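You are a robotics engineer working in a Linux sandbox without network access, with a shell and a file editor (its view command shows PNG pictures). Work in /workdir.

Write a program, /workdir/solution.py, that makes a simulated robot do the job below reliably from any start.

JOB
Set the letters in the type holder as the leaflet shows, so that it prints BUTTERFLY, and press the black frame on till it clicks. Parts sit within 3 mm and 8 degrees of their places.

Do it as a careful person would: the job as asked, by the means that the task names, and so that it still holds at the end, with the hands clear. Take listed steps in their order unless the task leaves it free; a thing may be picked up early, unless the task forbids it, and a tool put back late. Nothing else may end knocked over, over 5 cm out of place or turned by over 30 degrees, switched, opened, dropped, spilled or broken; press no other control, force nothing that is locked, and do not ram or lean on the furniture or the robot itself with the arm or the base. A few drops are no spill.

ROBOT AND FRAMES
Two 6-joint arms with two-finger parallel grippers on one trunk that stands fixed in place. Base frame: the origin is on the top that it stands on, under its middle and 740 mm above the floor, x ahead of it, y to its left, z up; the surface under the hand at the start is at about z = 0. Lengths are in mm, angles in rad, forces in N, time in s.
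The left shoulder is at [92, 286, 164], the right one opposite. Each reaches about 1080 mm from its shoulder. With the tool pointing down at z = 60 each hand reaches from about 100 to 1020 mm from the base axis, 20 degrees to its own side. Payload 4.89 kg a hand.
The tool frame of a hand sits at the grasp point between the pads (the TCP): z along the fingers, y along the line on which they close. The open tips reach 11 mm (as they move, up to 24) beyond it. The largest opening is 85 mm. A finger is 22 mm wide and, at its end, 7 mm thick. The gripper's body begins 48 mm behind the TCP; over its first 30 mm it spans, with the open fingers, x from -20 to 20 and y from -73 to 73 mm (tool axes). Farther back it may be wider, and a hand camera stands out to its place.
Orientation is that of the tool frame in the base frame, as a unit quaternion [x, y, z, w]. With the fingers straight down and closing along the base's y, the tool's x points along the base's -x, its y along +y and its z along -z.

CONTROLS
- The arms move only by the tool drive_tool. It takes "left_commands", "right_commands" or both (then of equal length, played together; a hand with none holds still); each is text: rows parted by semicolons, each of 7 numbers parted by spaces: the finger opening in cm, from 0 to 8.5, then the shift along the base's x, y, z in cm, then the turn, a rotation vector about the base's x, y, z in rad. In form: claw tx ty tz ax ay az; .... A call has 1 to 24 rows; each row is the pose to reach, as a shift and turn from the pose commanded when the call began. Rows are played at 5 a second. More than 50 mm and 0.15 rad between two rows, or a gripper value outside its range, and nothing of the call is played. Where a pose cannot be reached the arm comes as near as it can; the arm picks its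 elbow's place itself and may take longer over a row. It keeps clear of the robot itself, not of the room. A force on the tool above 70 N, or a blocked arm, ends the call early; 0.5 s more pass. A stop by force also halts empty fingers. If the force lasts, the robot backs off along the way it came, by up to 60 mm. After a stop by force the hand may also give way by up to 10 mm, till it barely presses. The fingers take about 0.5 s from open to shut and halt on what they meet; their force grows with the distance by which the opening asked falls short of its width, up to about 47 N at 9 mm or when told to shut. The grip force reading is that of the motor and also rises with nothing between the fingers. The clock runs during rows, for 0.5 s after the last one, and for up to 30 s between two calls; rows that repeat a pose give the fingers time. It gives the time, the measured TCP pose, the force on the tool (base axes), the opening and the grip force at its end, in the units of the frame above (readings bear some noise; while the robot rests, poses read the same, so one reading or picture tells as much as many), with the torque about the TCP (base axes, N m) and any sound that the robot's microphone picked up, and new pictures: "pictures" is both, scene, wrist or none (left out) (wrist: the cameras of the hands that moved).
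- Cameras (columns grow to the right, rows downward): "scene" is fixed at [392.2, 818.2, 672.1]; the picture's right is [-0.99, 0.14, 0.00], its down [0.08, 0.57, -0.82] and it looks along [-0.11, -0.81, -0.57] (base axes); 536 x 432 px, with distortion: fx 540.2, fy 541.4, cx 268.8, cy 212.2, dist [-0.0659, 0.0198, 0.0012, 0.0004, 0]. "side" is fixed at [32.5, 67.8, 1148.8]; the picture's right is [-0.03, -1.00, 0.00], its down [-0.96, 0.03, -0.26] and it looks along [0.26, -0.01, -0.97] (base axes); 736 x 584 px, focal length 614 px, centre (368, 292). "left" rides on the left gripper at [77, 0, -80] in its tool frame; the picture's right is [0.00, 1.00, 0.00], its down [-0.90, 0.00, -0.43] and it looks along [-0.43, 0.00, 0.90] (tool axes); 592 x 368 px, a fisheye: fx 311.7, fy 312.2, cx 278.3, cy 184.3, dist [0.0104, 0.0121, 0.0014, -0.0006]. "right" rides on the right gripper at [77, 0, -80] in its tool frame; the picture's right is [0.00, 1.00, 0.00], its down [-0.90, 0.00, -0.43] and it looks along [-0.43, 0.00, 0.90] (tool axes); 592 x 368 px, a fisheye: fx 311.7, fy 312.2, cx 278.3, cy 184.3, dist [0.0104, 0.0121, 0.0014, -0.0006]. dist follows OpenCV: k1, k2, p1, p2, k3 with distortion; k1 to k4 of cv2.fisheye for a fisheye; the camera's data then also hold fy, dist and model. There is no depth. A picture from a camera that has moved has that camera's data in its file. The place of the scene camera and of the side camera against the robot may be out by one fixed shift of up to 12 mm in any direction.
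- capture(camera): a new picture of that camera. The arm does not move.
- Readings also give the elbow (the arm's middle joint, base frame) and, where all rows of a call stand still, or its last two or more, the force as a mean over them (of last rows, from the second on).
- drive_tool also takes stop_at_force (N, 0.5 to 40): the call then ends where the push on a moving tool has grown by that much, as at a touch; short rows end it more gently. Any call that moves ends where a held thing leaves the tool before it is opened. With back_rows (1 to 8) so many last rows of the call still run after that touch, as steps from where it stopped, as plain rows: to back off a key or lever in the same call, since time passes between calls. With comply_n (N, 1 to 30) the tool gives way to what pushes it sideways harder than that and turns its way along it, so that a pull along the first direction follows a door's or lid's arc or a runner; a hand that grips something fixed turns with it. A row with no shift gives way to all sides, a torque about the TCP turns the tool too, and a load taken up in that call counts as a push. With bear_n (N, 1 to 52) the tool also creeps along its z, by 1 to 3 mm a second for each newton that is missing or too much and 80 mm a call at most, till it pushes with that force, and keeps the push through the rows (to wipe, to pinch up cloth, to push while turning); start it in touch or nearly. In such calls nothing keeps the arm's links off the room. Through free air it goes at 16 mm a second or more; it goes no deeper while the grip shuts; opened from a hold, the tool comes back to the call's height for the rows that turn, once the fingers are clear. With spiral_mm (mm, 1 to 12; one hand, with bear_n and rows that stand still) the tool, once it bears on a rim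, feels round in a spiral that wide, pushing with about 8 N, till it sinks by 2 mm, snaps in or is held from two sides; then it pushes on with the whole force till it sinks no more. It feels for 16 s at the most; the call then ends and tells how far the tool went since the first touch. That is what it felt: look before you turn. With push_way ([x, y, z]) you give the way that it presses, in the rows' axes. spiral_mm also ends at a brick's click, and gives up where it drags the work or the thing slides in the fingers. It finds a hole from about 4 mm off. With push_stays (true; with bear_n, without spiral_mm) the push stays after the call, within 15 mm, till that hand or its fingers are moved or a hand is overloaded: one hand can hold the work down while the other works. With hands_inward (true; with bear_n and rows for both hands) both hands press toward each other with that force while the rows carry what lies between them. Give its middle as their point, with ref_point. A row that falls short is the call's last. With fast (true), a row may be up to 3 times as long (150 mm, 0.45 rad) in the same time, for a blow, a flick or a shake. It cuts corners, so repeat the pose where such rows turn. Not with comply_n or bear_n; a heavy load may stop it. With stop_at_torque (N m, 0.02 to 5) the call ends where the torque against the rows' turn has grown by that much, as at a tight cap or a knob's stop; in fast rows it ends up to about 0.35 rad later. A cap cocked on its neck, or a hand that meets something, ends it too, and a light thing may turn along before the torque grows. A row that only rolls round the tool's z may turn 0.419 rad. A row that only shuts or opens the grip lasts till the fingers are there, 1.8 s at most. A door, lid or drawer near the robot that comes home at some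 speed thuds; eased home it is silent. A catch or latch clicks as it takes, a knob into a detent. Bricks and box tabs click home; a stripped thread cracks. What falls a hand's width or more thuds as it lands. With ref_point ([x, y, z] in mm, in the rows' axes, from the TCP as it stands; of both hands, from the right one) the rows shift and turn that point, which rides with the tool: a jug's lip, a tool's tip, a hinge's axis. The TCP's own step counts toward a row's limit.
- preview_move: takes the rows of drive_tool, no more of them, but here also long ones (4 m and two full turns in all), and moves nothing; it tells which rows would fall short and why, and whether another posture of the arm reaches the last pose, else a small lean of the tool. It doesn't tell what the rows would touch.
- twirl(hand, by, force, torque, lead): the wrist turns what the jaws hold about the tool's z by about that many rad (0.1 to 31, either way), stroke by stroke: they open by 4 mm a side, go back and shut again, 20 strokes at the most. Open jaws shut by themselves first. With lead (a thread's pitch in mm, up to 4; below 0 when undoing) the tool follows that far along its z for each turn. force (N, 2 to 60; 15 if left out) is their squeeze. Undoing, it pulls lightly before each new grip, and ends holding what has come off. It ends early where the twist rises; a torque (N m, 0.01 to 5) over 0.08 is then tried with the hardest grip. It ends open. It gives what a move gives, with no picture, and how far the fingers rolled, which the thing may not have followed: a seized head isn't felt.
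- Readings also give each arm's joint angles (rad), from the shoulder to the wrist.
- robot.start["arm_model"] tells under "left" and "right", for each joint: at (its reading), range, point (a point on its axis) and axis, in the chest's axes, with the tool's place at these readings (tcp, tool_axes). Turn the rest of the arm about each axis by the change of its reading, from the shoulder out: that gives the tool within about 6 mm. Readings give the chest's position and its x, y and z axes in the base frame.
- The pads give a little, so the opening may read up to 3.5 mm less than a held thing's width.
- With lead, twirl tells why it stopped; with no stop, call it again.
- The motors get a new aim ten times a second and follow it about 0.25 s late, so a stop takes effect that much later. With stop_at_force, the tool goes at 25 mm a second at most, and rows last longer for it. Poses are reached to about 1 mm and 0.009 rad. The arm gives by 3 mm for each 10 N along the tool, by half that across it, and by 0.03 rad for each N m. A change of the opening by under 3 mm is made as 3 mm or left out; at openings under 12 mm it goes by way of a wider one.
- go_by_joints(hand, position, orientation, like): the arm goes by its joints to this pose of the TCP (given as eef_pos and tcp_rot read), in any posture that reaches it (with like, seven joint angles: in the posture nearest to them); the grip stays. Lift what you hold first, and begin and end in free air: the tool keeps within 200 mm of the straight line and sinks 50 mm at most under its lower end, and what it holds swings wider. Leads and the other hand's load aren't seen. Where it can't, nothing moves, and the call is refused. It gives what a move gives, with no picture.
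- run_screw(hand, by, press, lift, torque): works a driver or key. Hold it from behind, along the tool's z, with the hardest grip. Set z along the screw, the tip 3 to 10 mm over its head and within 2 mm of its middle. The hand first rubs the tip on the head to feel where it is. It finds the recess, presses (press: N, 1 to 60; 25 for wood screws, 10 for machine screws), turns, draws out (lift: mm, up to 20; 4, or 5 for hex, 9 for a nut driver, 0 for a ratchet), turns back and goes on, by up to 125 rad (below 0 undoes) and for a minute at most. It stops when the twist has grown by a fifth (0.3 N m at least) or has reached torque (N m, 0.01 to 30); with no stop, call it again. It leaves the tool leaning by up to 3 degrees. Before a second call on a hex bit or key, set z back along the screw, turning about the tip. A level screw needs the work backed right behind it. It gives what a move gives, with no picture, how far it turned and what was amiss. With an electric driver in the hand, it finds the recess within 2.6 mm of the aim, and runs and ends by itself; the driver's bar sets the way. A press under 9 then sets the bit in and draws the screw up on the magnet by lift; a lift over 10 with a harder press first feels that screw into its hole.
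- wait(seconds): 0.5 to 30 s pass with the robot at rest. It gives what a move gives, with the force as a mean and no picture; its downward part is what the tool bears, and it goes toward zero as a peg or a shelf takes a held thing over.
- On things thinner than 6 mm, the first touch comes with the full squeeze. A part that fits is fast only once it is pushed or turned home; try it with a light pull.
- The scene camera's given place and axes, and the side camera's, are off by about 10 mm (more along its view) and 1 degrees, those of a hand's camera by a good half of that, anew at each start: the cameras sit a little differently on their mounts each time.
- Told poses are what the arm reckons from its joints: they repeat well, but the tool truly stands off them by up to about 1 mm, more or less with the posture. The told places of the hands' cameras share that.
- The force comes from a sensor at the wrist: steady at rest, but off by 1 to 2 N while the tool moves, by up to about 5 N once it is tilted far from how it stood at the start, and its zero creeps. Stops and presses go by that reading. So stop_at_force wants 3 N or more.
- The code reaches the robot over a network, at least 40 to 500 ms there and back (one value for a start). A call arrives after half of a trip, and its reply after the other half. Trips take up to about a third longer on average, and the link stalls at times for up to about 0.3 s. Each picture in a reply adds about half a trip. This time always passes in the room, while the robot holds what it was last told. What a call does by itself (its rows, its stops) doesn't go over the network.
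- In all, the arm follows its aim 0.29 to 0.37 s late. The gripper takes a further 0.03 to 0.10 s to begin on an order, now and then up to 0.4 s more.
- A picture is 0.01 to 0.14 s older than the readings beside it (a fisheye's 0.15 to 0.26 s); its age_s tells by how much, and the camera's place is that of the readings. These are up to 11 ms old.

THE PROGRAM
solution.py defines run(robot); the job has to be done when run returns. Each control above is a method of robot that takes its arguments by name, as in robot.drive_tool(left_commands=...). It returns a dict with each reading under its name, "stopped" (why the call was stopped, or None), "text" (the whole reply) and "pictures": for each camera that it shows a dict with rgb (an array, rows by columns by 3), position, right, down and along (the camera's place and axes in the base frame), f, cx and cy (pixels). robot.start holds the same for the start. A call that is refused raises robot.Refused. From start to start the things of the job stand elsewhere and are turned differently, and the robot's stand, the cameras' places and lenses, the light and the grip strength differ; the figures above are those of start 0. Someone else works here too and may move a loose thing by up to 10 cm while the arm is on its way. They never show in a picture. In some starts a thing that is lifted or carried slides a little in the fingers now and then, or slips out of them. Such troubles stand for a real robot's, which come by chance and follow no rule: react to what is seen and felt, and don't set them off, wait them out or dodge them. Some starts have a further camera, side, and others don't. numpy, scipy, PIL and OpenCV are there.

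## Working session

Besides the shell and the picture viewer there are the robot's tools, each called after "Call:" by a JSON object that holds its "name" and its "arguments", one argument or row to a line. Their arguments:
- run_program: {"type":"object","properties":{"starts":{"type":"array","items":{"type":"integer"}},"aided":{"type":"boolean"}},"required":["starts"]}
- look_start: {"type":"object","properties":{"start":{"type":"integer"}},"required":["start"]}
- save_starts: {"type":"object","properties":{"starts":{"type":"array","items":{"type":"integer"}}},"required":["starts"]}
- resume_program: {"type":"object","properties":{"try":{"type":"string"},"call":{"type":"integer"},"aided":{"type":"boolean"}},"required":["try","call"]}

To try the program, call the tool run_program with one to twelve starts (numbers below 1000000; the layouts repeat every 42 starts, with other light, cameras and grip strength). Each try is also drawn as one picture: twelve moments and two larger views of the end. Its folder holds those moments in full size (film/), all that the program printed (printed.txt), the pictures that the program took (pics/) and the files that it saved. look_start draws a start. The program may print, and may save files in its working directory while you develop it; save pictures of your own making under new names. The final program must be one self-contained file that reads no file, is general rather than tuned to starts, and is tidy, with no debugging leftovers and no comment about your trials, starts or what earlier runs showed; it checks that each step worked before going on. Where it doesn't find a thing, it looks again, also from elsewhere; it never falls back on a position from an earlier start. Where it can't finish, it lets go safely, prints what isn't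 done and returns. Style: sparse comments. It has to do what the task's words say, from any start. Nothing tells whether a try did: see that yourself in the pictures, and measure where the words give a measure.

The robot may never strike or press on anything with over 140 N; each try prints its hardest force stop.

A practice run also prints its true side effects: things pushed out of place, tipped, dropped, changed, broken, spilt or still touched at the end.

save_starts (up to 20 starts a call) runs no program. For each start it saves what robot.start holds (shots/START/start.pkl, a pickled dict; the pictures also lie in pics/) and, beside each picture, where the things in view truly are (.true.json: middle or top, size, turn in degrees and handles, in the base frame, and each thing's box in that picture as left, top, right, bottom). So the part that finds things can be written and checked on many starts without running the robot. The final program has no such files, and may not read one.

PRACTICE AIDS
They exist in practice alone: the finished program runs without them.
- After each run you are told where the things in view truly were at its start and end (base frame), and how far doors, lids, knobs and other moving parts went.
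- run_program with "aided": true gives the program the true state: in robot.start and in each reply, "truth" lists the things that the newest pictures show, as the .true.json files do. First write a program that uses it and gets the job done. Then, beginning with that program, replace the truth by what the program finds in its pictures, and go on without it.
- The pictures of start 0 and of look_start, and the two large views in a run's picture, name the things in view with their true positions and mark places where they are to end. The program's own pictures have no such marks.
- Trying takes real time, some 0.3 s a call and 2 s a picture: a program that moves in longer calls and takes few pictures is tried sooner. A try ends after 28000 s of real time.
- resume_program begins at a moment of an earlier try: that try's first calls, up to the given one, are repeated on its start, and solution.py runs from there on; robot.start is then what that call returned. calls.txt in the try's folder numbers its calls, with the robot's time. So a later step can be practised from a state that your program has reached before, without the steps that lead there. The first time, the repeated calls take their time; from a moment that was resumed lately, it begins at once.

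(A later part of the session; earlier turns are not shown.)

```bash
cd /workdir && cut -c1-130 runs/016_start0/notes.txt | head -120
```

```text
31 101s survey [316.7  -97.07  -0.03] [ 457.82 -329.67   16.79] True VPTEAUFYBL??
31 101s > B B [330.44 267.57  23.47] 0 ('left', 0.7, -1) False
32 134s seen B 0.58 0.94 [ 0.67  0.02  0.03 -0.    0.    0.02]
32 134s > B B [331.11 267.59  23.5 ] 0 ('left', 0.7, np.int64(1739)) [450.  180.   23.5]
33 138s seen B 0.68 0.87 [-0.   -0.23 -0.   -0.    0.   -0.03]
35 144s gap 17.90
37 150s hold [0.64 0.6 ] [ 0.3  -0.27 -0.02 -0.02  0.01 -0.  ]
41 158s > B B [449.98 180.05  23.5 ] 0 ('left', 0.7, -1) False
42 160s seen B 0.49 0.88 [ 0.31  0.12  0.   -0.   -0.    0.01]
44 166s gap 17.90
46 171s holder 0.63 [-0.84  0.61  0.66  0.   -0.   -0.  ]
46 171s hold [0.62 0.62] [ 0.1   0.53 -0.27  0.01 -0.    0.  ]
48 175s holder 0.50 [ 0.53 -0.07 -0.67 -0.    0.   -0.  ]
48 175s hold [0.59 0.59] [ 0.06 -0.11 -0.25  0.01  0.    0.  ]
50 179s down (0, 0) [0.11 0.26 8.68] [-0.7  0.5  0.8]
53 183s down (0.9, 0) [0.91 0.66 9.38] [-0.2  0.1  0.2]
56 188s down (-0.9, 0) [-0.79 -0.04  0.38] [-0.3 -0.5  0.7]
58 191s holder 0.56 [-0.19  0.24  0.58  0.   -0.    0.  ]
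58 191s sits B 0.55 0.96 [ 0.5   0.97 -0.02 -0.01 -0.02  0.  ]
58 191s > U U [ 222.03 -465.73   15.46] 0 ('left', 0.7, -1) False
61 197s trouble the arm falls short
61 197s > U U [ 222.03 -465.73   15.46] 0 ('left', 1.4, -1) False
65 203s trouble the arm falls short
65 203s > U U [ 222.03 -465.73   15.46] 0 ('right', 0.7, np.int64(5446)) [ 430.  -160.    15.5]
68 218s seen U 0.59 0.93 [-0.17  0.01  0.04  0.   -0.   -0.02]
70 223s gap 14.40
72 230s hold [0.65 0.66] [ 0.17  0.07  0.58 -0.02  0.02 -0.  ]
76 238s > U U [ 430.12 -159.7    15.5 ] 0 ('right', 0.7, -1) False
77 242s seen U 0.51 0.95 [-0.13 -0.62 -0.   -0.   -0.   -0.02]
79 247s gap 17.90
81 253s holder 0.74 [ 0.89 -0.7  -0.48 -0.    0.   -0.  ]
81 253s hold [0.62 0.62] [ 0.12  0.09  0.06  0.01 -0.   -0.  ]
83 258s holder 0.65 [-0.38 -0.16 -0.56  0.   -0.    0.  ]
83 258s hold [0.61 0.61] [-0.03  0.07  0.13 -0.    0.   -0.  ]
85 261s down (0, 0) [-0.13  0.49  0.76] [-0.2  0.4  0. ]
87 265s holder 0.74 [ 0.14  0.02  0.47  0.    0.   -0.  ]
87 265s sits U 0.59 0.89 [ 0.29  0.11  0.05  0.01  0.01 -0.  ]
87 265s > T T [ 324.49 -237.42   23.49] 0 ('right', 0.7, -1) False
88 267s seen T 0.58 0.97 [ 0.15 -0.09  0.02  0.    0.   -0.02]
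90 273s gap 17.90
93 279s holder 0.74 [-0.12  0.07 -0.1   0.    0.    0.  ]
93 279s hold [0.64 0.65] [ 0.12  0.88 -0.09 -0.01  0.   -0.  ]
95 284s holder 0.65 [ 0.1   0.09 -0.   -0.   -0.   -0.  ]
95 284s hold [0.68 0.7 ] [-0.05 -0.16 -0.22  0.    0.    0.  ]
97 288s down (0, 0) [0.01 0.28 1.22] [-0.2  0.3  0.3]
99 291s holder 0.78 [ 0.15 -0.2  -0.05  0.   -0.    0.  ]
99 291s sits T 0.66 0.96 [ 0.1  -0.11  0.3   0.    0.02  0.  ]
102 303s > T T [206.93 109.52   7.01] 90 ('left', 0.7, np.int64(3520)) [450.  140.   23.5]
104 316s lost [206.93 109.52   7.01]
114 348s > T T [205.43 110.78   7.01] 90 ('left', 0.7, np.int64(3520)) [450.  140.   23.5]
116 359s seen T 0.51 0.00 [ 0.5  -0.95 -0.01  0.    0.    0.01]
118 365s gap 17.90
121 374s hold [0.5  0.65] [-0.26 -1.19 -1.11 -0.06  0.01 -0.  ]
125 382s > T T [449.56 139.86  23.5 ] 0 ('left', 0.7, -1) False
127 389s seen T 0.68 0.94 [-0.45  1.47 -0.    0.   -0.    0.  ]
129 395s gap 17.90
131 404s holder 0.54 [-0.82  1.05  0.27 -0.   -0.   -0.01]
131 404s hold [0.62 0.61] [ 0.43 -0.02  0.04  0.01 -0.   -0.  ]
133 408s holder 0.55 [ 0.18 -0.09  0.28 -0.    0.    0.  ]
133 408s hold [0.64 0.64] [ 0.1  -0.15 -0.28  0.01 -0.   -0.  ]
135 412s down (0, 0) [ 0.3  -0.23 -0.06] [-0.2  0.6  3.1]
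137 415s holder 0.55 [-0.43 -0.85 -0.82  0.   -0.   -0.  ]
137 415s sits T 0.48 0.96 [ 0.16  0.07  0.11 -0.    0.    0.  ]
137 415s > E E [322.5  143.75  23.46] 0 ('left', 0.7, -1) False
138 418s seen E 0.48 0.93 [ 0.22  0.79  0.04  0.   -0.   -0.01]
140 423s gap 17.90
142 429s holder 0.61 [ 0.13  0.62  0.64 -0.   -0.    0.  ]
142 429s hold [0.49 0.55] [ 0.42 -0.04  1.95 -0.   -0.01 -0.  ]
144 433s holder 0.57 [-0.23  0.24 -0.21  0.   -0.   -0.  ]
144 433s hold [0.59 0.59] [ 0.08  0.17  0.16  0.   -0.   -0.  ]
146 436s down (0, 0) [-0.66  0.25  9.52] [ 0.   0.7 -1. ]
149 440s down (0.9, 0) [ 0.24 -0.34 11.02] [-0.4  0.2 -0.1]
152 445s down (-0.9, 0) [-1.3  -0.13  1.73] [ 0.4 -0.2  0.9]
154 448s holder 0.63 [-0.07 -0.3   0.32  0.    0.    0.01]
154 448s sits E 0.52 0.80 [ 0.05  0.02  0.11 -0.    0.    0.  ]
154 448s > R R [207.82  61.11   7.  ] 90 ('left', 0.7, np.int64(2302)) [270.   80.   23.5]
155 456s seen R 0.56 0.75 [-0.68 -0.06  0.01 -0.   -0.   -0.01]
157 462s gap 17.90
159 470s hold [0.63 0.63] [-0.34 -0.02 -0.21 -0.01  0.    0.  ]
163 477s > R R [269.75  80.49  23.5 ] 0 ('left', 0.7, -1) False
165 485s seen R 0.44 0.98 [-0.04 -0.18 -0.    0.    0.   -0.01]
167 491s gap 17.90
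169 496s holder 0.52 [-0.18 -0.07 -0.27 -0.    0.   -0.01]
169 496s hold [0.58 0.6 ] [ 0.31  0.41 -0.55  0.   -0.   -0.  ]
171 500s holder 0.53 [-0.25 -0.35 -0.38 -0.    0.    0.  ]
171 500s hold [0.55 0.46] [ 0.26 -0.04 -0.13  0.01 -0.01 -0.  ]
173 503s down (0, 0) [-0.32  0.09  8.49] [-0.1  0.  -1. ]
176 507s down (0.9, 0) [ 0.29 -0.71  9.38] [-0.3  0.9 -0.1]
179 512s down (-0.9, 0) [-0.44  0.09  0.69] [-0.3 -0.1  0.6]
181 516s holder 0.55 [ 0.01 -0.23  0.04  0.   -0.    0.01]
181 516s sits R 0.63 0.92 [ 0.38 -0.19  0.28  0.   -0.01 -0.  ]
181 516s > F F [ 173.37 -232.51   15.45] 0 ('left', 0.7, -1) False
182 519s seen F 0.49 0.94 [-1.17  1.36  0.06 -0.    0.   -0.02]
184 524s gap 17.90
187 531s holder 0.60 [-0.57  0.01 -0.07  0.    0.   -0.01]
187 531s hold [0.45 0.53] [ 0.02 -1.47 -3.16  0.03  0.    0.  ]
189 535s holder 0.61 [-0.29  0.4   0.53  0.    0.    0.01]
189 535s hold [0.47 0.4 ] [ 0.1   0.16  0.11  0.01 -0.   -0.  ]
191 539s down (0, 0) [ 0.05 -0.02 -1.34] [-0.3  0.7  1.2]
193 542s holder 0.57 [ 0.01 -0.14 -0.56 -0.   -0.   -0.01]
193 542s sits F 0.58 0.90 [ 0.22  0.41 -0.01  0.01  0.    0.  ]
193 542s > L L [118.34  35.31  15.47] 0 ('left', 0.7, -1) False
194 546s seen L 0.52 0.95 [ 0.27  0.18  0.04  0.   -0.   -0.03]
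196 551s gap 17.90
198 557s holder 0.57 [ 0.08  0.12  0.83 -0.    0.    0.  ]
198 557s hold [0.53 0.5 ] [ 0.22 -0.31 -0.41  0.01  0.01  0.  ]
200 561s holder 0.57 [-0.19  0.13 -0.11  0.   -0.    0.  ]
200 561s hold [0.58 0.48] [-0.05 -0.1  -0.19  0.01 -0.   -0.  ]
202 565s down (0, 0) [-0.16 -0.06 -0.31] [-1.4  1.1  4.7]
204 569s holder 0.48 [ 0.24  0.04  0.78 -0.    0.   -0.  ]
204 569s sits L 0.57 0.89 [ 0.33  0.22 -0.08 -0.   -0.02  0.  ]
204 569s > Y Y [497.93  43.85  15.48] 0 ('left', 0.7, np.int64(1893)) [450.  140.   23.5]
205 575s seen Y 0.60 0.97 [-0.93 -0.02  0.02  0.   -0.   -0.01]
207 581s gap 17.90
209 586s hold [0.6  0.55] [ 0.31  0.57 -0.26 -0.    0.01  0.  ]
213 594s > Y Y [450.01 139.67  23.5 ] 0 ('left', 0.7, -1) False
215 602s seen Y 0.53 0.93 [ 0.45 -0.68 -0.    0.    0.   -0.  ]
217 608s gap 17.90
219 614s holder 0.40 [-2.45 -0.16 -0.95  0.    0.   -0.03]
220 617s holder 0.80 [ 0.28 -1.06 -1.11  0.   -0.    0.01]
```

```bash
cd /workdir && grep -v -e holder -e ' hold ' -e gap runs/016_start49/notes.txt | cut -c1-130 | head -70; awk '{print $2}' runs/016_start49/calls.txt | sort | uniq -c; sed -n 100,104p runs/016_start49/calls.txt | cut -c1-200
```

```text
28 100s survey [216.9   52.98  -0.01] [ 322.65 -228.15   16.8 ] True VTTPUAFELB??
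28 100s > B B [227.31 352.75  23.43] 0 ('right', 0.7, np.int64(1974)) [330.  120.   15.5]
30 140s seen B 0.65 0.96 [ 0.05 -0.13  0.07  0.    0.    0.  ]
38 160s > B B [330.27 120.28  15.5 ] 0 ('left', 0.7, -1) False
40 169s seen B 0.41 0.94 [-0.34  0.6  -0.   -0.   -0.    0.02]
48 190s down (0, 0) [-0.02 -0.59 -1.15] [0.2 0.1 2.6]
50 193s sits B 0.39 0.95 [-0.09  0.06 -0.1   0.01 -0.01 -0.  ]
50 193s > U U [  55.96 -224.51   15.51] 0 ('right', 0.7, np.int64(235)) [330.  -40.   15.5]
52 204s seen U 0.41 0.96 [-0.6  -2.48 -0.01  0.    0.   -0.06]
60 224s > U U [329.96 -39.78  15.5 ] 0 ('right', 0.7, -1) False
61 227s seen U 0.54 0.94 [ 0.26  2.09  0.    0.   -0.   -0.02]
70 252s down (0, 0) [-0.31 -0.04  1.26] [-0.4  0.2  1.6]
72 256s sits U 0.58 0.90 [ 0.01  0.26  0.14  0.02 -0.01  0.  ]
72 256s > T T [ 369.04 -133.5    23.45] 0 ('right', 0.7, -1) False
73 261s seen T 0.62 0.94 [-0.34  0.34  0.04 -0.   -0.    0.02]
82 285s down (0, 0) [0.06 0.   1.05] [-0.2 -0.2  1.4]
84 289s sits T 0.57 0.96 [-0.02 -0.12  0.34 -0.    0.01  0.  ]
84 289s > T T [181.9  264.05  23.5 ] 0 ('right', 0.7, -1) False
86 299s seen T 0.52 0.96 [ 0.68  0.13  0.    0.   -0.   -0.01]
95 329s down (0, 0) [ 0.17  0.01 -0.18] [-0.5 -0.1  1.2]
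97 333s sits T 0.59 0.96 [ 0.08 -0.17  0.08 -0.    0.01  0.  ]
97 333s > E E [346.27 213.78  23.47] 0 ('left', 0.7, -1) False
100 345s seen E 0.45 0.90 [ 0.48  0.28  0.03  0.   -0.   -0.  ]
109 371s down (0, 0) [-0.18  0.24  1.08] [0.  1.1 1.4]
111 375s sits E 0.37 0.89 [ 0.19  0.27  0.28 -0.    0.    0.  ]
412 1272s Traceback (most recent call last):
  File "solution.py", line 1573, in run
    try: _run(t)
         ~~~~^^^
  File "solution.py", line 1532, in run
    Job(robot).work()
    ~~~~~~~~~~~~~~~^^
  File "solution.py", line 1527, in work
    self.set_letter(index)
    ~~~~~~~~~~~~~~~^^^^^^^
  File "solution.py", line 1503, in set_letter
    stamp, grasp = self.choose(self.scene.candidates(WORD[index], hint))
                   ~~~~~~~~~~~^^^^^^^^^^^^^^^^^^^^^^^^^^^^^^^^^^^^^^^^^^
  File "solution.py", line 1404, in choose
    raise Trouble('no arm can take the stamp')
<run_path>.Trouble: no arm can take the stamp

      1 1.4
      1 1002.0
      1 1005.9
      1 1009.7
      1 1012.5
      1 1015.6
      1 1018.5
      1 1021.2
      1 1024.0
      1 1026.6
      1 1029.4
      1 1032.2
      1 1034.9
      1 1038.1
      1 1040.7
      1 1043.7
      1 1046.5
      1 1049.7
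      1 1053.1
      1 1056.5
      1 1059.6
      1 1062.7
      1 1065.9
      1 1071.8
      1 1075.0
      1 1078.9
      1 1082.8
      1 1085.6
      1 1088.3
      1 1091.0
      1 1094.2
      1 1096.8
      1 1099.5
      1 1102.5
      1 1105.4
      1 1108.3
      1 1111.2
      1 1113.8
      1 1116.3
      1 1118.8
      1 1121.7
      1 1124.7
      1 1127.5
      1 1130.5
      1 1133.2
      1 1136.6
      1 1141.6
      1 1146.4
      1 1148.4
      1 1153.8
      1 1156.7
      1 1160.6
      1 1163.9
      1 1166.8
      1 1169.8
      1 1173.3
      1 1176.2
      1 1179.7
      1 1182.2
      1 1185.1
      1 1188.3
      1 1191.0
      1 1194.2
      1 1197.1
      1 1200.1
      1 1203.3
      1 1206.2
      1 1209.0
      1 1211.6
      1 1214.3
      1 1218.6
      1 1222.8
      1 1225.1
      1 1232.1
      1 1235.6
      1 1238.9
      1 1241.3
      1 1244.1
      1 1246.6
      1 1249.8
      1 1252.2
      1 1254.9
      1 1257.8
      1 1260.6
      1 1263.5
      1 1266.0
      1 1268.6
      1 1271.9
      1 134.2
      1 139.7
      1 143.7
      1 145.6
      1 148.7
      1 151.5
      1 154.7
      1 156.6
      1 158.6
      1 160.2
      1 165.0
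      1 169.3
      1 173.3
      1 175.2
      1 178.4
      1 18.1
      1 180.5
      1 182.4
      1 185.1
      1 186.8
      1 189.5
      1 191.4
      1 193.4
      1 198.6
      1 2.9
      1 203.5
      1 207.5
      1 209.6
      1 212.6
      1 215.6
      1 218.9
      1 22.2
      1 220.7
      1 222.7
      1 224.3
      1 227.0
      1 231.0
      1 232.9
      1 236.0
      1 241.2
      1 243.3
      1 245.4
      1 248.1
      1 249.7
      1 252.5
      1 254.4
      1 256.5
      1 260.6
      1 265.2
      1 267.2
      1 27.7
      1 270.3
      1 273.1
      1 276.1
      1 277.9
      1 280.6
      1 282.2
      1 284.9
      1 286.8
      1 288.8
      1 29.8
      1 294.2
      1 299.1
      1 303.6
      1 305.5
      1 308.6
      1 314.2
      1 319.7
      1 321.4
      1 324.1
      1 325.8
      1 328.9
      1 330.9
      1 332.8
      1 337.5
      1 342.6
      1 345.0
      1 349.6
      1 35.8
      1 351.6
      1 354.7
      1 359.8
      1 362.3
      1 364.0
      1 366.8
      1 368.3
      1 371.1
      1 373.1
      1 375.0
      1 378.8
      1 382.8
      1 386.7
      1 389.6
      1 39.1
      1 394.9
      1 399.4
      1 403.5
      1 407.6
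      1 41.8
      1 410.4
      1 414.6
      1 417.5
      1 420.5
      1 424.3
      1 427.6
      1 430.4
      1 433.7
      1 435.3
      1 436.8
      1 439.3
      1 44.4
      1 443.0
      1 445.8
      1 451.0
      1 453.5
      1 455.0
      1 456.7
      1 458.2
      1 459.7
      1 461.2
      1 462.7
      1 464.2
      1 465.7
      1 469.3
      1 47.0
      1 472.3
      1 474.4
      1 476.0
      1 477.7
      1 479.3
      1 480.8
      1 482.3
      1 483.9
      1 485.5
      1 487.1
      1 488.6
      1 49.9
      1 490.1
      1 491.7
      1 493.5
      1 495.1
      1 496.6
      1 498.2
      1 499.9
      1 501.4
      1 503.0
      1 504.5
      1 505.9
      1 507.3
      1 508.7
      1 510.1
      1 512.1
      1 513.7
      1 515.2
      1 516.8
      1 518.2
      1 519.7
      1 52.5
      1 521.0
      1 522.6
      1 524.1
      1 525.6
      1 527.2
      1 528.7
      1 531.6
      1 535.3
      1 538.3
      1 544.3
      1 549.2
      1 55.9
      1 551.9
      1 554.1
      1 555.6
      1 557.1
      1 558.7
      1 560.2
      1 561.8
      1 563.4
      1 564.9
      1 566.4
      1 568.3
      1 569.6
      1 571.1
      1 572.7
      1 577.6
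      1 579.7
      1 585.3
      1 586.9
      1 588.4
      1 590.5
      1 593.6
      1 596.7
      1 599.7
      1 60.3
      1 602.4
      1 606.2
      1 608.1
      1 611.1
      1 613.4
      1 620.0
      1 627.0
      1 628.8
      1 631.6
      1 638.6
      1 645.2
      1 648.1
      1 65.0
      1 651.6
      1 655.5
      1 658.1
      1 660.8
      1 663.5
      1 668.3
      1 673.9
      1 676.8
      1 682.7
      1 685.7
      1 69.2
      1 691.1
      1 695.3
      1 7.6
      1 702.1
      1 705.0
      1 706.6
      1 708.1
      1 710.9
      1 716.9
      1 718.6
      1 723.5
      1 727.2
      1 729.9
      1 734.9
      1 737.5
      1 74.8
      1 741.0
      1 743.6
      1 747.1
      1 760.5
      1 766.6
      1 77.0
      1 770.9
      1 773.6
      1 776.3
      1 779.0
      1 781.5
      1 784.0
      1 800.9
      1 803.9
      1 806.4
      1 809.3
      1 812.5
      1 815.2
      1 818.1
      1 821.0
      1 824.1
      1 827.3
      1 83.0
      1 830.6
      1 833.6
      1 836.6
      1 839.2
      1 841.6
      1 844.4
      1 847.8
      1 850.5
      1 854.0
      1 856.3
      1 859.0
      1 86.8
      1 861.9
      1 865.0
      1 868.0
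      1 870.6
      1 873.4
      1 875.7
      1 878.7
      1 881.5
      1 884.3
      1 887.2
      1 889.9
      1 89.4
      1 892.3
      1 895.0
      1 897.6
      1 9.8
      1 900.2
      1 903.2
      1 906.5
      1 909.8
      1 912.3
      1 915.4
      1 918.0
      1 92.1
      1 920.7
      1 923.5
      1 926.2
      1 928.9
      1 931.5
      1 934.7
      1 937.7
      1 94.8
      1 940.5
      1 943.1
      1 946.3
      1 949.3
      1 952.1
      1 954.9
      1 957.8
      1 960.7
      1 964.1
      1 967.2
      1 969.5
      1 97.3
      1 972.1
      1 974.9
      1 977.7
      1 980.6
      1 983.8
      1 987.0
      1 989.9
      1 99.9
      1 992.7
      1 995.9
      1 999.2
100 345.0 s drive_tool
101 349.6 s drive_tool
102 351.6 s drive_tool
103 354.7 s drive_tool
104 359.8 s drive_tool
```

```bash
cd /workdir; ls; wc -l src/*.py; cat build.sh; cat dev_log.py; cat src/a_geom.py src/b_arm.py
```

```text
build.sh
dev.py
dev_log.py
exp1.py
exp2.py
exp3.py
exp4.py
exp_base.py
fing.py
kin0.py
m1.py
mont.py
p1.py
p2.py
p3.py
par.sh
pics
room.py
runs
shots
solution.py
src
start0
t1.py
t10.py
t2.py
t3.py
t4.py
t5.py
t6.py
t7.py
t8.py
t9.py
t_plan.py
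tr.py
tr2.py
v
vis0.py
  161 src/a_geom.py
  154 src/b_arm.py
  124 src/c_view.py
   71 src/d_shapes.py
  150 src/e_cell.py
  164 src/f_grasp.py
  105 src/g_fit.py
  173 src/i_stamps.py
  221 src/j_scene.py
  209 src/k_job.py
 1532 total
cat src/[a-z]_*.py "$@" dev_log.py > solution.py; python3 -c "import solution"

import pickle as _pk, time as _time, traceback as _tb
np.set_printoptions(suppress=True, precision=2, linewidth=200)
_notes = []; _tap = [None]
def note(*a):
    t = _tap[0]; clock = next((r['clock'] for _, _, r in t.log[::-1] if 'clock' in r), 0) if t else 0
    _notes.append('%d %.0fs ' % (len(t.log) - 1 if t else 0, clock) + ' '.join('%.2f' % x if isinstance(x, (float, np.floating)) else str(x) for x in a))
    open('notes.txt', 'w').write('\n'.join(_notes) + '\n')
def checkpoint(job, name):
    s = job.scene
    state = dict(things=[(type(t).__name__, next((k for k, v in globals().items() if v is t.shape), None), t.shape.boxes.poses, t.shape.boxes.halves,
                          {k: v for k, v in vars(t).items() if k != 'shape'}, t in s.seated, t is s.holder, t is s.frame, t is s.leaflet) for t in s.things],
                 mounts=[a.mount for a in s.arms], aims=[a.aim for a in s.arms], openings=[a.opening for a in s.arms], call=len(_tap[0].log) - 1)
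    _pk.dump(state, open(f'state_{name}.pkl', 'wb'))
def restore(job, path):
    s = job.scene; st = _pk.load(open(path, 'rb')); s.things = []
    for cls, shape, P, H, d, seated, holder, frame, leaflet in st['things']:
        t = object.__new__(globals()[cls]); vars(t).update(d)
        t.shape = globals()[shape] if shape and cls == 'Thing' else Shape([], Boxes(P, H))
        if cls == 'Stamp':
            t.name(t.letter); t.slack = LEVEL if (t.slack == LEVEL).all() else t.slack
        s.things.append(t)
        if seated: s.seated.append(t)
        if holder: s.holder = t
        if frame: s.frame = t
        if leaflet: s.leaflet = t
    for a, m, aim, o in zip(s.arms, st['mounts'], st['aims'], st['openings']): a.mount, a.aim, a.opening = m, aim, o
class _Tap:
    def __init__(s, r): s._r = r; s.log = [('start', {}, r.start)]
    def __getattr__(s, n):
        a = getattr(s._r, n)
        if n in ('start', 'Refused'): return a
        def f(*p, **k):
            rep = a(*p, **k); s.log.append((n, k, rep))
            if rep.get('stopped') and 'stop_at_force' not in k: note('STOP', rep['stopped'])
            return rep
        return f
_run = run
def run(robot):
    t = _tap[0] = _Tap(robot); t0 = _time.time()
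    try: _run(t)
    except Exception: note(_tb.format_exc()); print(_tb.format_exc()[-400:])
    finally:
        _pk.dump(t.log, open('log.pkl', 'wb')); print('calls', len(t.log), 'real', round(_time.time() - t0), 'cpu', round(_time.process_time()))
"""Set the stamps of BUTTERFLY in the type holder and press the black frame on.

Everything is found with the hand cameras, by fitting edge models of the things
to pictures. Lengths are in mm, angles in rad, poses are 4 x 4 matrices.
"""
import functools
import heapq
import itertools

import cv2
import numpy as np
from numpy.linalg import inv, norm
from scipy.optimize import least_squares
from scipy.spatial.transform import Rotation

WORD = 'BUTTERFLY'
X, Y, Z = np.eye(3)


class Trouble(Exception):
    """A step did not work."""


class NoWay(Trouble):
    """The arm cannot get there."""


class Lost(Trouble):
    """A thing is not where it should be."""

    def __init__(self, where):
        super().__init__('a thing is not where it should be')
        self.where = where


# ---------------------------------------------------------------- geometry

def dot(a, b):
    return (a * b).sum(-1)


def unit(v):
    return v / norm(v, axis=-1, keepdims=True)


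def rot(v):
    v = np.array(v, float)
    return Rotation.from_rotvec(v.reshape(-1, 3)).as_matrix().reshape(v.shape + (3,))


def rotvec(R):
    return Rotation.from_matrix(R.reshape(-1, 3, 3)).as_rotvec().reshape(R.shape[:-1])


def pose(p=(0, 0, 0), R=np.eye(3)):
    p, R = np.asarray(p, float), np.asarray(R, float)
    T = np.zeros(np.broadcast_shapes(p.shape[:-1], R.shape[:-2]) + (4, 4))
    T[..., :3, :3], T[..., :3, 3], T[..., 3, 3] = R, p, 1
    return T


def turn(axis, angle):
    return pose(R=rot(np.multiply.outer(angle, axis)))


def twist(v):
    return pose(v[:3], rot(v[3:]))


def place(T):
    return T[..., :3, 3]


def yaw(T):
    return np.arctan2(T[1, 0], T[0, 0])


def apply(T, points):
    return np.asarray(points) @ np.swapaxes(T[..., :3, :3], -1, -2) + (place(T) if T.ndim == 2 else place(T)[..., None, :])


def offset(a, b):
    """Shift and turn, in base axes, that lead from pose a to pose b."""
    return np.concatenate([place(b) - place(a), rotvec(b[..., :3, :3] @ a[:3, :3].T)], -1)


def displaced(T, step):
    return pose(place(T) + step[..., :3], rot(step[..., 3:]) @ T[:3, :3])


def line(a, b, spacing=8):
    step = offset(a, b)
    count = int(max(norm(step[:3]) / spacing, norm(step[3:]) / 0.025)) + 1
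    return displaced(a, np.outer(np.arange(1, count + 1) / count, step))


def grid(*axes):
    return np.stack(np.meshgrid(*axes, indexing='ij'), -1).reshape(-1, len(axes)).astype(float)


def segment_distance(a, b, c, d):
    u, v, w = b - a, d - c, a - c
    uu, uv, vv, uw, vw = dot(u, u), dot(u, v), dot(v, v), dot(u, w), dot(v, w)
    s = np.clip((uv * vw - vv * uw) / (uu * vv - uv * uv + 1e-6), 0, 1)
    t = np.clip((uv * s + vw) / vv, 0, 1)
    s = np.clip((uv * t - uw) / uu, 0, 1)
    return norm(w + s[..., None] * u - t[..., None] * v, axis=-1)


class Boxes:
    """A set of oriented boxes."""

    def __init__(self, poses=np.zeros((0, 4, 4)), halves=np.zeros((0, 3))):
        self.poses, self.halves = poses, halves

    @classmethod
    def spanning(cls, *spans):
        """Each span is (x0, x1, y0, y1, z0, z1)."""
        spans = np.array(spans, float).reshape(-1, 3, 2)
        return cls(pose(spans.mean(2)), abs(spans[..., 1] - spans[..., 0]) / 2)

    def __add__(self, other):
        return Boxes(np.concatenate([self.poses, other.poses]), np.concatenate([self.halves, other.halves]))

    def at(self, T):
        return Boxes(T @ self.poses, self.halves)

    def grown(self, by):
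        return Boxes(self.poses, self.halves + by)

    def local(self, points):
        return np.einsum('...bi,bij->...bj', points[..., None, :] - place(self.poses), self.poses[:, :3, :3])

    def distance(self, points):
        """From each point to the nearest box; below zero inside."""
        beyond = abs(self.local(points)) - self.halves
        return (norm(np.maximum(beyond, 0), axis=-1) + np.minimum(beyond.max(-1), 0)).min(-1, initial=1e3)

    def hide(self, points, eye):
        start = self.local(points)
        way = self.local(eye) - start + 1e-9
        t0, t1 = (-self.halves - start) / way, (self.halves - start) / way
        enter, leave = np.minimum(t0, t1).max(-1), np.maximum(t0, t1).min(-1)
        return (np.maximum(enter, 0) < np.minimum(leave, 1)).any(-1)

    def gap_to(self, other, poses, most=40):
        """Lower bound of the distance to the other boxes, with these carried to each of the poses."""
        mine = poses[:, None] @ self.poses
        size = norm(self.halves, axis=1)
        least = np.full(mine.shape[:2], float(most))
        for local, half in zip(inv(other.poses), other.halves):
            near = (abs(apply(local, place(mine))) - half).max(-1) < size + most
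            if near.any():
                T, halves = local @ mine[near], self.halves[near.nonzero()[1]]
                R, p = T[:, :3, :3], place(T)
                theirs = abs(p) - half - dot(abs(R), halves[:, None])
                own = abs((R * p[..., None]).sum(-2)) - halves - half @ abs(R)
                least[near] = np.minimum(least[near], np.maximum(theirs, own).max(-1))
        return least.min(-1, initial=most)


# ---------------------------------------------------------------- the arms

DOWN = pose(R=np.diag([-1, 1, -1]))
MOUNT = pose([77, 0, -80], np.column_stack([Y, unit(np.array([-.9026, 0, -.4305])), unit(np.array([-.4305, 0, .9026]))]))
MOUNT_SLACK = np.array([5, 5, 9, 0.01, 0.01, 0.01])
JOINT_LOW = np.array([-2.6, -1.5, 0.3, -1.0, 0.35, -2.95])
JOINT_HIGH = np.array([2.6, 1.85, 2.74, 4.6, 2.8, 2.95])
POLE = [(0 * Z, 30 * Z, 62), (20 * X + 80 * Z, -90 * X + 80 * Z, 42), (-30 * X + 60 * Z, -300 * X + 900 * Z, 63)]
WIDE = 85


def fingertip(gap):
    """How far the fingers reach beyond the TCP."""
    return np.interp(gap, [18, 42, 60, 85], [24.2, 22.1, 18.9, 11])


def hand_boxes(gap, fingers_only=False):
    """Fingers, body and camera in the tool frame."""
    tip, inner = fingertip(gap), gap / 2
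    spans = []
    for side in (-1, 1):
        spans += [(-11, 11, side * inner, side * (inner + 7.5), tip - 12, tip),
                  (-11, 11, side * inner, side * (inner + 13.5), tip - 45, tip - 12),
                  (-17, 17, side * inner, side * min(inner + 42, 74), -50, tip - 45)]
    if not fingers_only:
        spans += [(-20, 20, -64 - gap / 9, 64 + gap / 9, -95, -48), (-40, 40, -42, 42, -165, -92),
                  (62, 101, -17, 17, -119, -79), (-59, -39, -20, 20, -125, -83)]
    return Boxes.spanning(*spans)


class Arm:
    def __init__(self, robot, side):
        self.robot, self.side = robot, side
        self.sign = 1 if side == 'right' else -1
        self.shoulder = np.array([60, -420 * self.sign, 164.])
        self.mount = pose()
        self.read(robot.start)
        self.aim = self.tcp
        self.opening = WIDE

    def read(self, reply):
        def value(name):
            return np.array(reply[f'{self.side}_{name}'], float)
        self.tcp = pose(value('eef_pos'), Rotation.from_quat(value('tcp_rot')).as_matrix())
        self.joints = np.delete(value('joint angles'), 2)
        self.gap, self.force = float(value('finger_gap')), value('force')
        self.reply = reply

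    def plane(self, azimuth):
        """Radial and sideways axes of the arm's plane."""
        c, s = np.cos(azimuth), self.sign * np.sin(azimuth)
        return np.stack([c, s, 0 * c], -1), self.sign * np.stack([-s, c, 0 * c], -1)

    def chain(self, joints):
        """Tool poses, and the links as capsules: those of the upper arm, and those from the forearm on."""
        radial, side = self.plane(joints[..., 0])
        q = np.moveaxis(joints, -1, 0)[..., None]
        upper, fore, wrist = (np.sin(t) * radial + np.cos(t) * Z for t in (q[1], q[1] + q[2], q[1] + q[2] - q[3] + np.pi / 2))
        z = np.cos(q[4]) * side + np.sin(q[4]) * np.cross(self.sign * side, wrist)
        x = -wrist * np.cos(q[5]) - self.sign * np.cross(z, wrist) * np.sin(q[5])
        y = np.cross(z, x)
        base = self.shoulder + 0 * side
        elbow = base + 425 * upper
        w1 = elbow + 392 * fore
        w2 = w1 + 134 * side
        tcp = w2 + 100 * wrist + 242.2 * z
        trunk = [(base - 150 * Z, base - 140 * Z, 95), (base - 100 * Z, base + 13 * Z, 97),
                 (base + 38 * side, base + 137 * side, 95), (base + 138 * side, elbow + 138 * side, 68),
                 (elbow + 20 * side, elbow + 150 * side, 75), (elbow + 7 * side, w1 + 7 * side, 52)]
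        hand = [(w1 - 13 * side, w2, 42), (w2 - 7 * wrist, w2 + 95 * wrist, 49), (tcp - 262 * z, tcp - 80 * z, 41),
                (tcp - 72 * z - 42 * y, tcp - 72 * z + 42 * y, 21), (tcp - 101 * z + 30 * x, tcp - 101 * z + 80 * x, 14),
                (tcp - 40 * z, tcp + 7 * z, 19)]
        return pose(tcp, np.stack([x, y, z], -1)), trunk, hand

    def solve(self, T):
        """Joint angles with the elbow up; nan where there are none."""
        x, z = T[..., :3, 0], T[..., :3, 2]
        centre = place(T) - 242.2 * z - self.shoulder
        with np.errstate(invalid='ignore', divide='ignore'):
            q0 = self.sign * np.arctan2(centre[..., 1], centre[..., 0]) - np.arcsin(134 / norm(centre[..., :2], axis=-1))
            radial, side = self.plane(q0)
            q4 = np.arccos(dot(z, side))
            wrist = np.cross(z, self.sign * side) / np.sin(q4)[..., None]
            out, up = dot(centre - 100 * wrist, radial), (centre - 100 * wrist)[..., 2]
            q2 = np.arccos((out ** 2 + up ** 2 - 425 ** 2 - 392 ** 2) / (2 * 425 * 392))
            q1 = np.arctan2(out, up) - np.arctan2(392 * np.sin(q2), 425 + 392 * np.cos(q2))
            q3 = q1 + q2 + np.pi - (np.arctan2(dot(wrist, radial), wrist[..., 2]) + np.pi / 2) % (2 * np.pi)
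            q5 = np.arctan2(-self.sign * dot(x, np.cross(z, wrist)), -dot(x, wrist))
        return np.stack([q0, q1, q2, q3, q4, q5], -1)

    def links(self, joints=None):
        _, trunk, hand = self.chain(self.joints if joints is None else joints)
        return trunk + hand

    def freedom(self, joints, others):
        """Room, in mm, to the joints' ends, the arm's own links and the other capsules."""
        _, trunk, hand = self.chain(joints)
        pairs = itertools.chain(itertools.product(trunk[:4], hand[1:]), itertools.product(trunk[5:], hand[3:]),
                                itertools.product(others, trunk[3:] + hand))
        room = 200 * np.minimum(joints - JOINT_LOW, JOINT_HIGH - joints).min(-1)
        for (a, b, r), (c, d, s) in pairs:
            room = np.minimum(room, segment_distance(a, b, c, d) - r - s)
        return np.nan_to_num(room, nan=-1e3)

    def rows(self, steps, opening):
        text = ';'.join('%.2f %.4f %.4f %.4f %.5f %.5f %.5f' % (opening / 10, *step[:3] / 10, *step[3:]) for step in steps)
        return {f'{self.side}_commands': text}

    def drive(self, steps, opening=None, **options):
        """One call; the steps lead from the commanded pose. Tells why it was stopped, if it was."""
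        self.opening = self.opening if opening is None else opening
        self.read(self.robot.drive_tool(**self.rows(steps, self.opening), **options))
        self.aim = displaced(self.aim, steps[-1])
        miss = offset(self.aim, self.tcp)
        slack = np.repeat([0.9, 0.008], 3)
        if norm(miss[:3]) > 3 or norm(miss[3:]) > 0.03:
            slack = 0.5 * slack * (abs(miss) < slack)
        self.aim = displaced(self.aim, miss - np.clip(miss, -slack, slack))
        return self.reply['stopped']

    def follow(self, path, opening=None, hold=0, stride=46, **options):
        """Run along closely spaced poses in as few rows as are allowed."""
        while len(path):
            steps, picked, last = offset(self.aim, path), [], np.zeros(6)
            for i, step in enumerate(steps):
                ahead = steps[min(i + 1, len(steps) - 1)] - last
                if i == len(steps) - 1 or norm(ahead[:3]) > stride or norm(ahead[3:]) > 0.145:
                    picked.append(step)
                    last = step
                    if len(picked) == 24 - hold or norm(step[3:]) > 2.7:
                        break
            end, path = path[i], path[i + 1:]
            extra = {k: v for k, v in options.items() if k != 'pictures' or not len(path)}
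            stopped = self.drive(picked + [last] * (0 if len(path) else hold), opening, **extra)
            if stopped or norm(offset(end, self.tcp)[:3]) > 4 or norm(offset(end, self.tcp)[3:]) > 0.04:
                return stopped or 'fell short'
        return None

    def slide(self, goal, opening=None, **options):
        return self.follow(line(self.aim, goal, options.get('stride', 32) / 4), opening, **options)

    def grip(self, opening):
        self.drive(np.zeros((3, 6)), opening)

    def confirms(self, path):
        """Whether the robot itself finds these poses within reach."""
        some = path[np.unique(np.linspace(0, len(path) - 1, 20).round().astype(int))]
        steps = offset(self.aim, some)
        for before, step in zip(steps[:-1], steps[1:]):
            if dot(before[3:], step[3:]) < -4:
                step[3:] -= 2 * np.pi * unit(step[3:])
        return 'fall short' not in self.robot.preview_move(**self.rows(steps, self.opening))['text']
```

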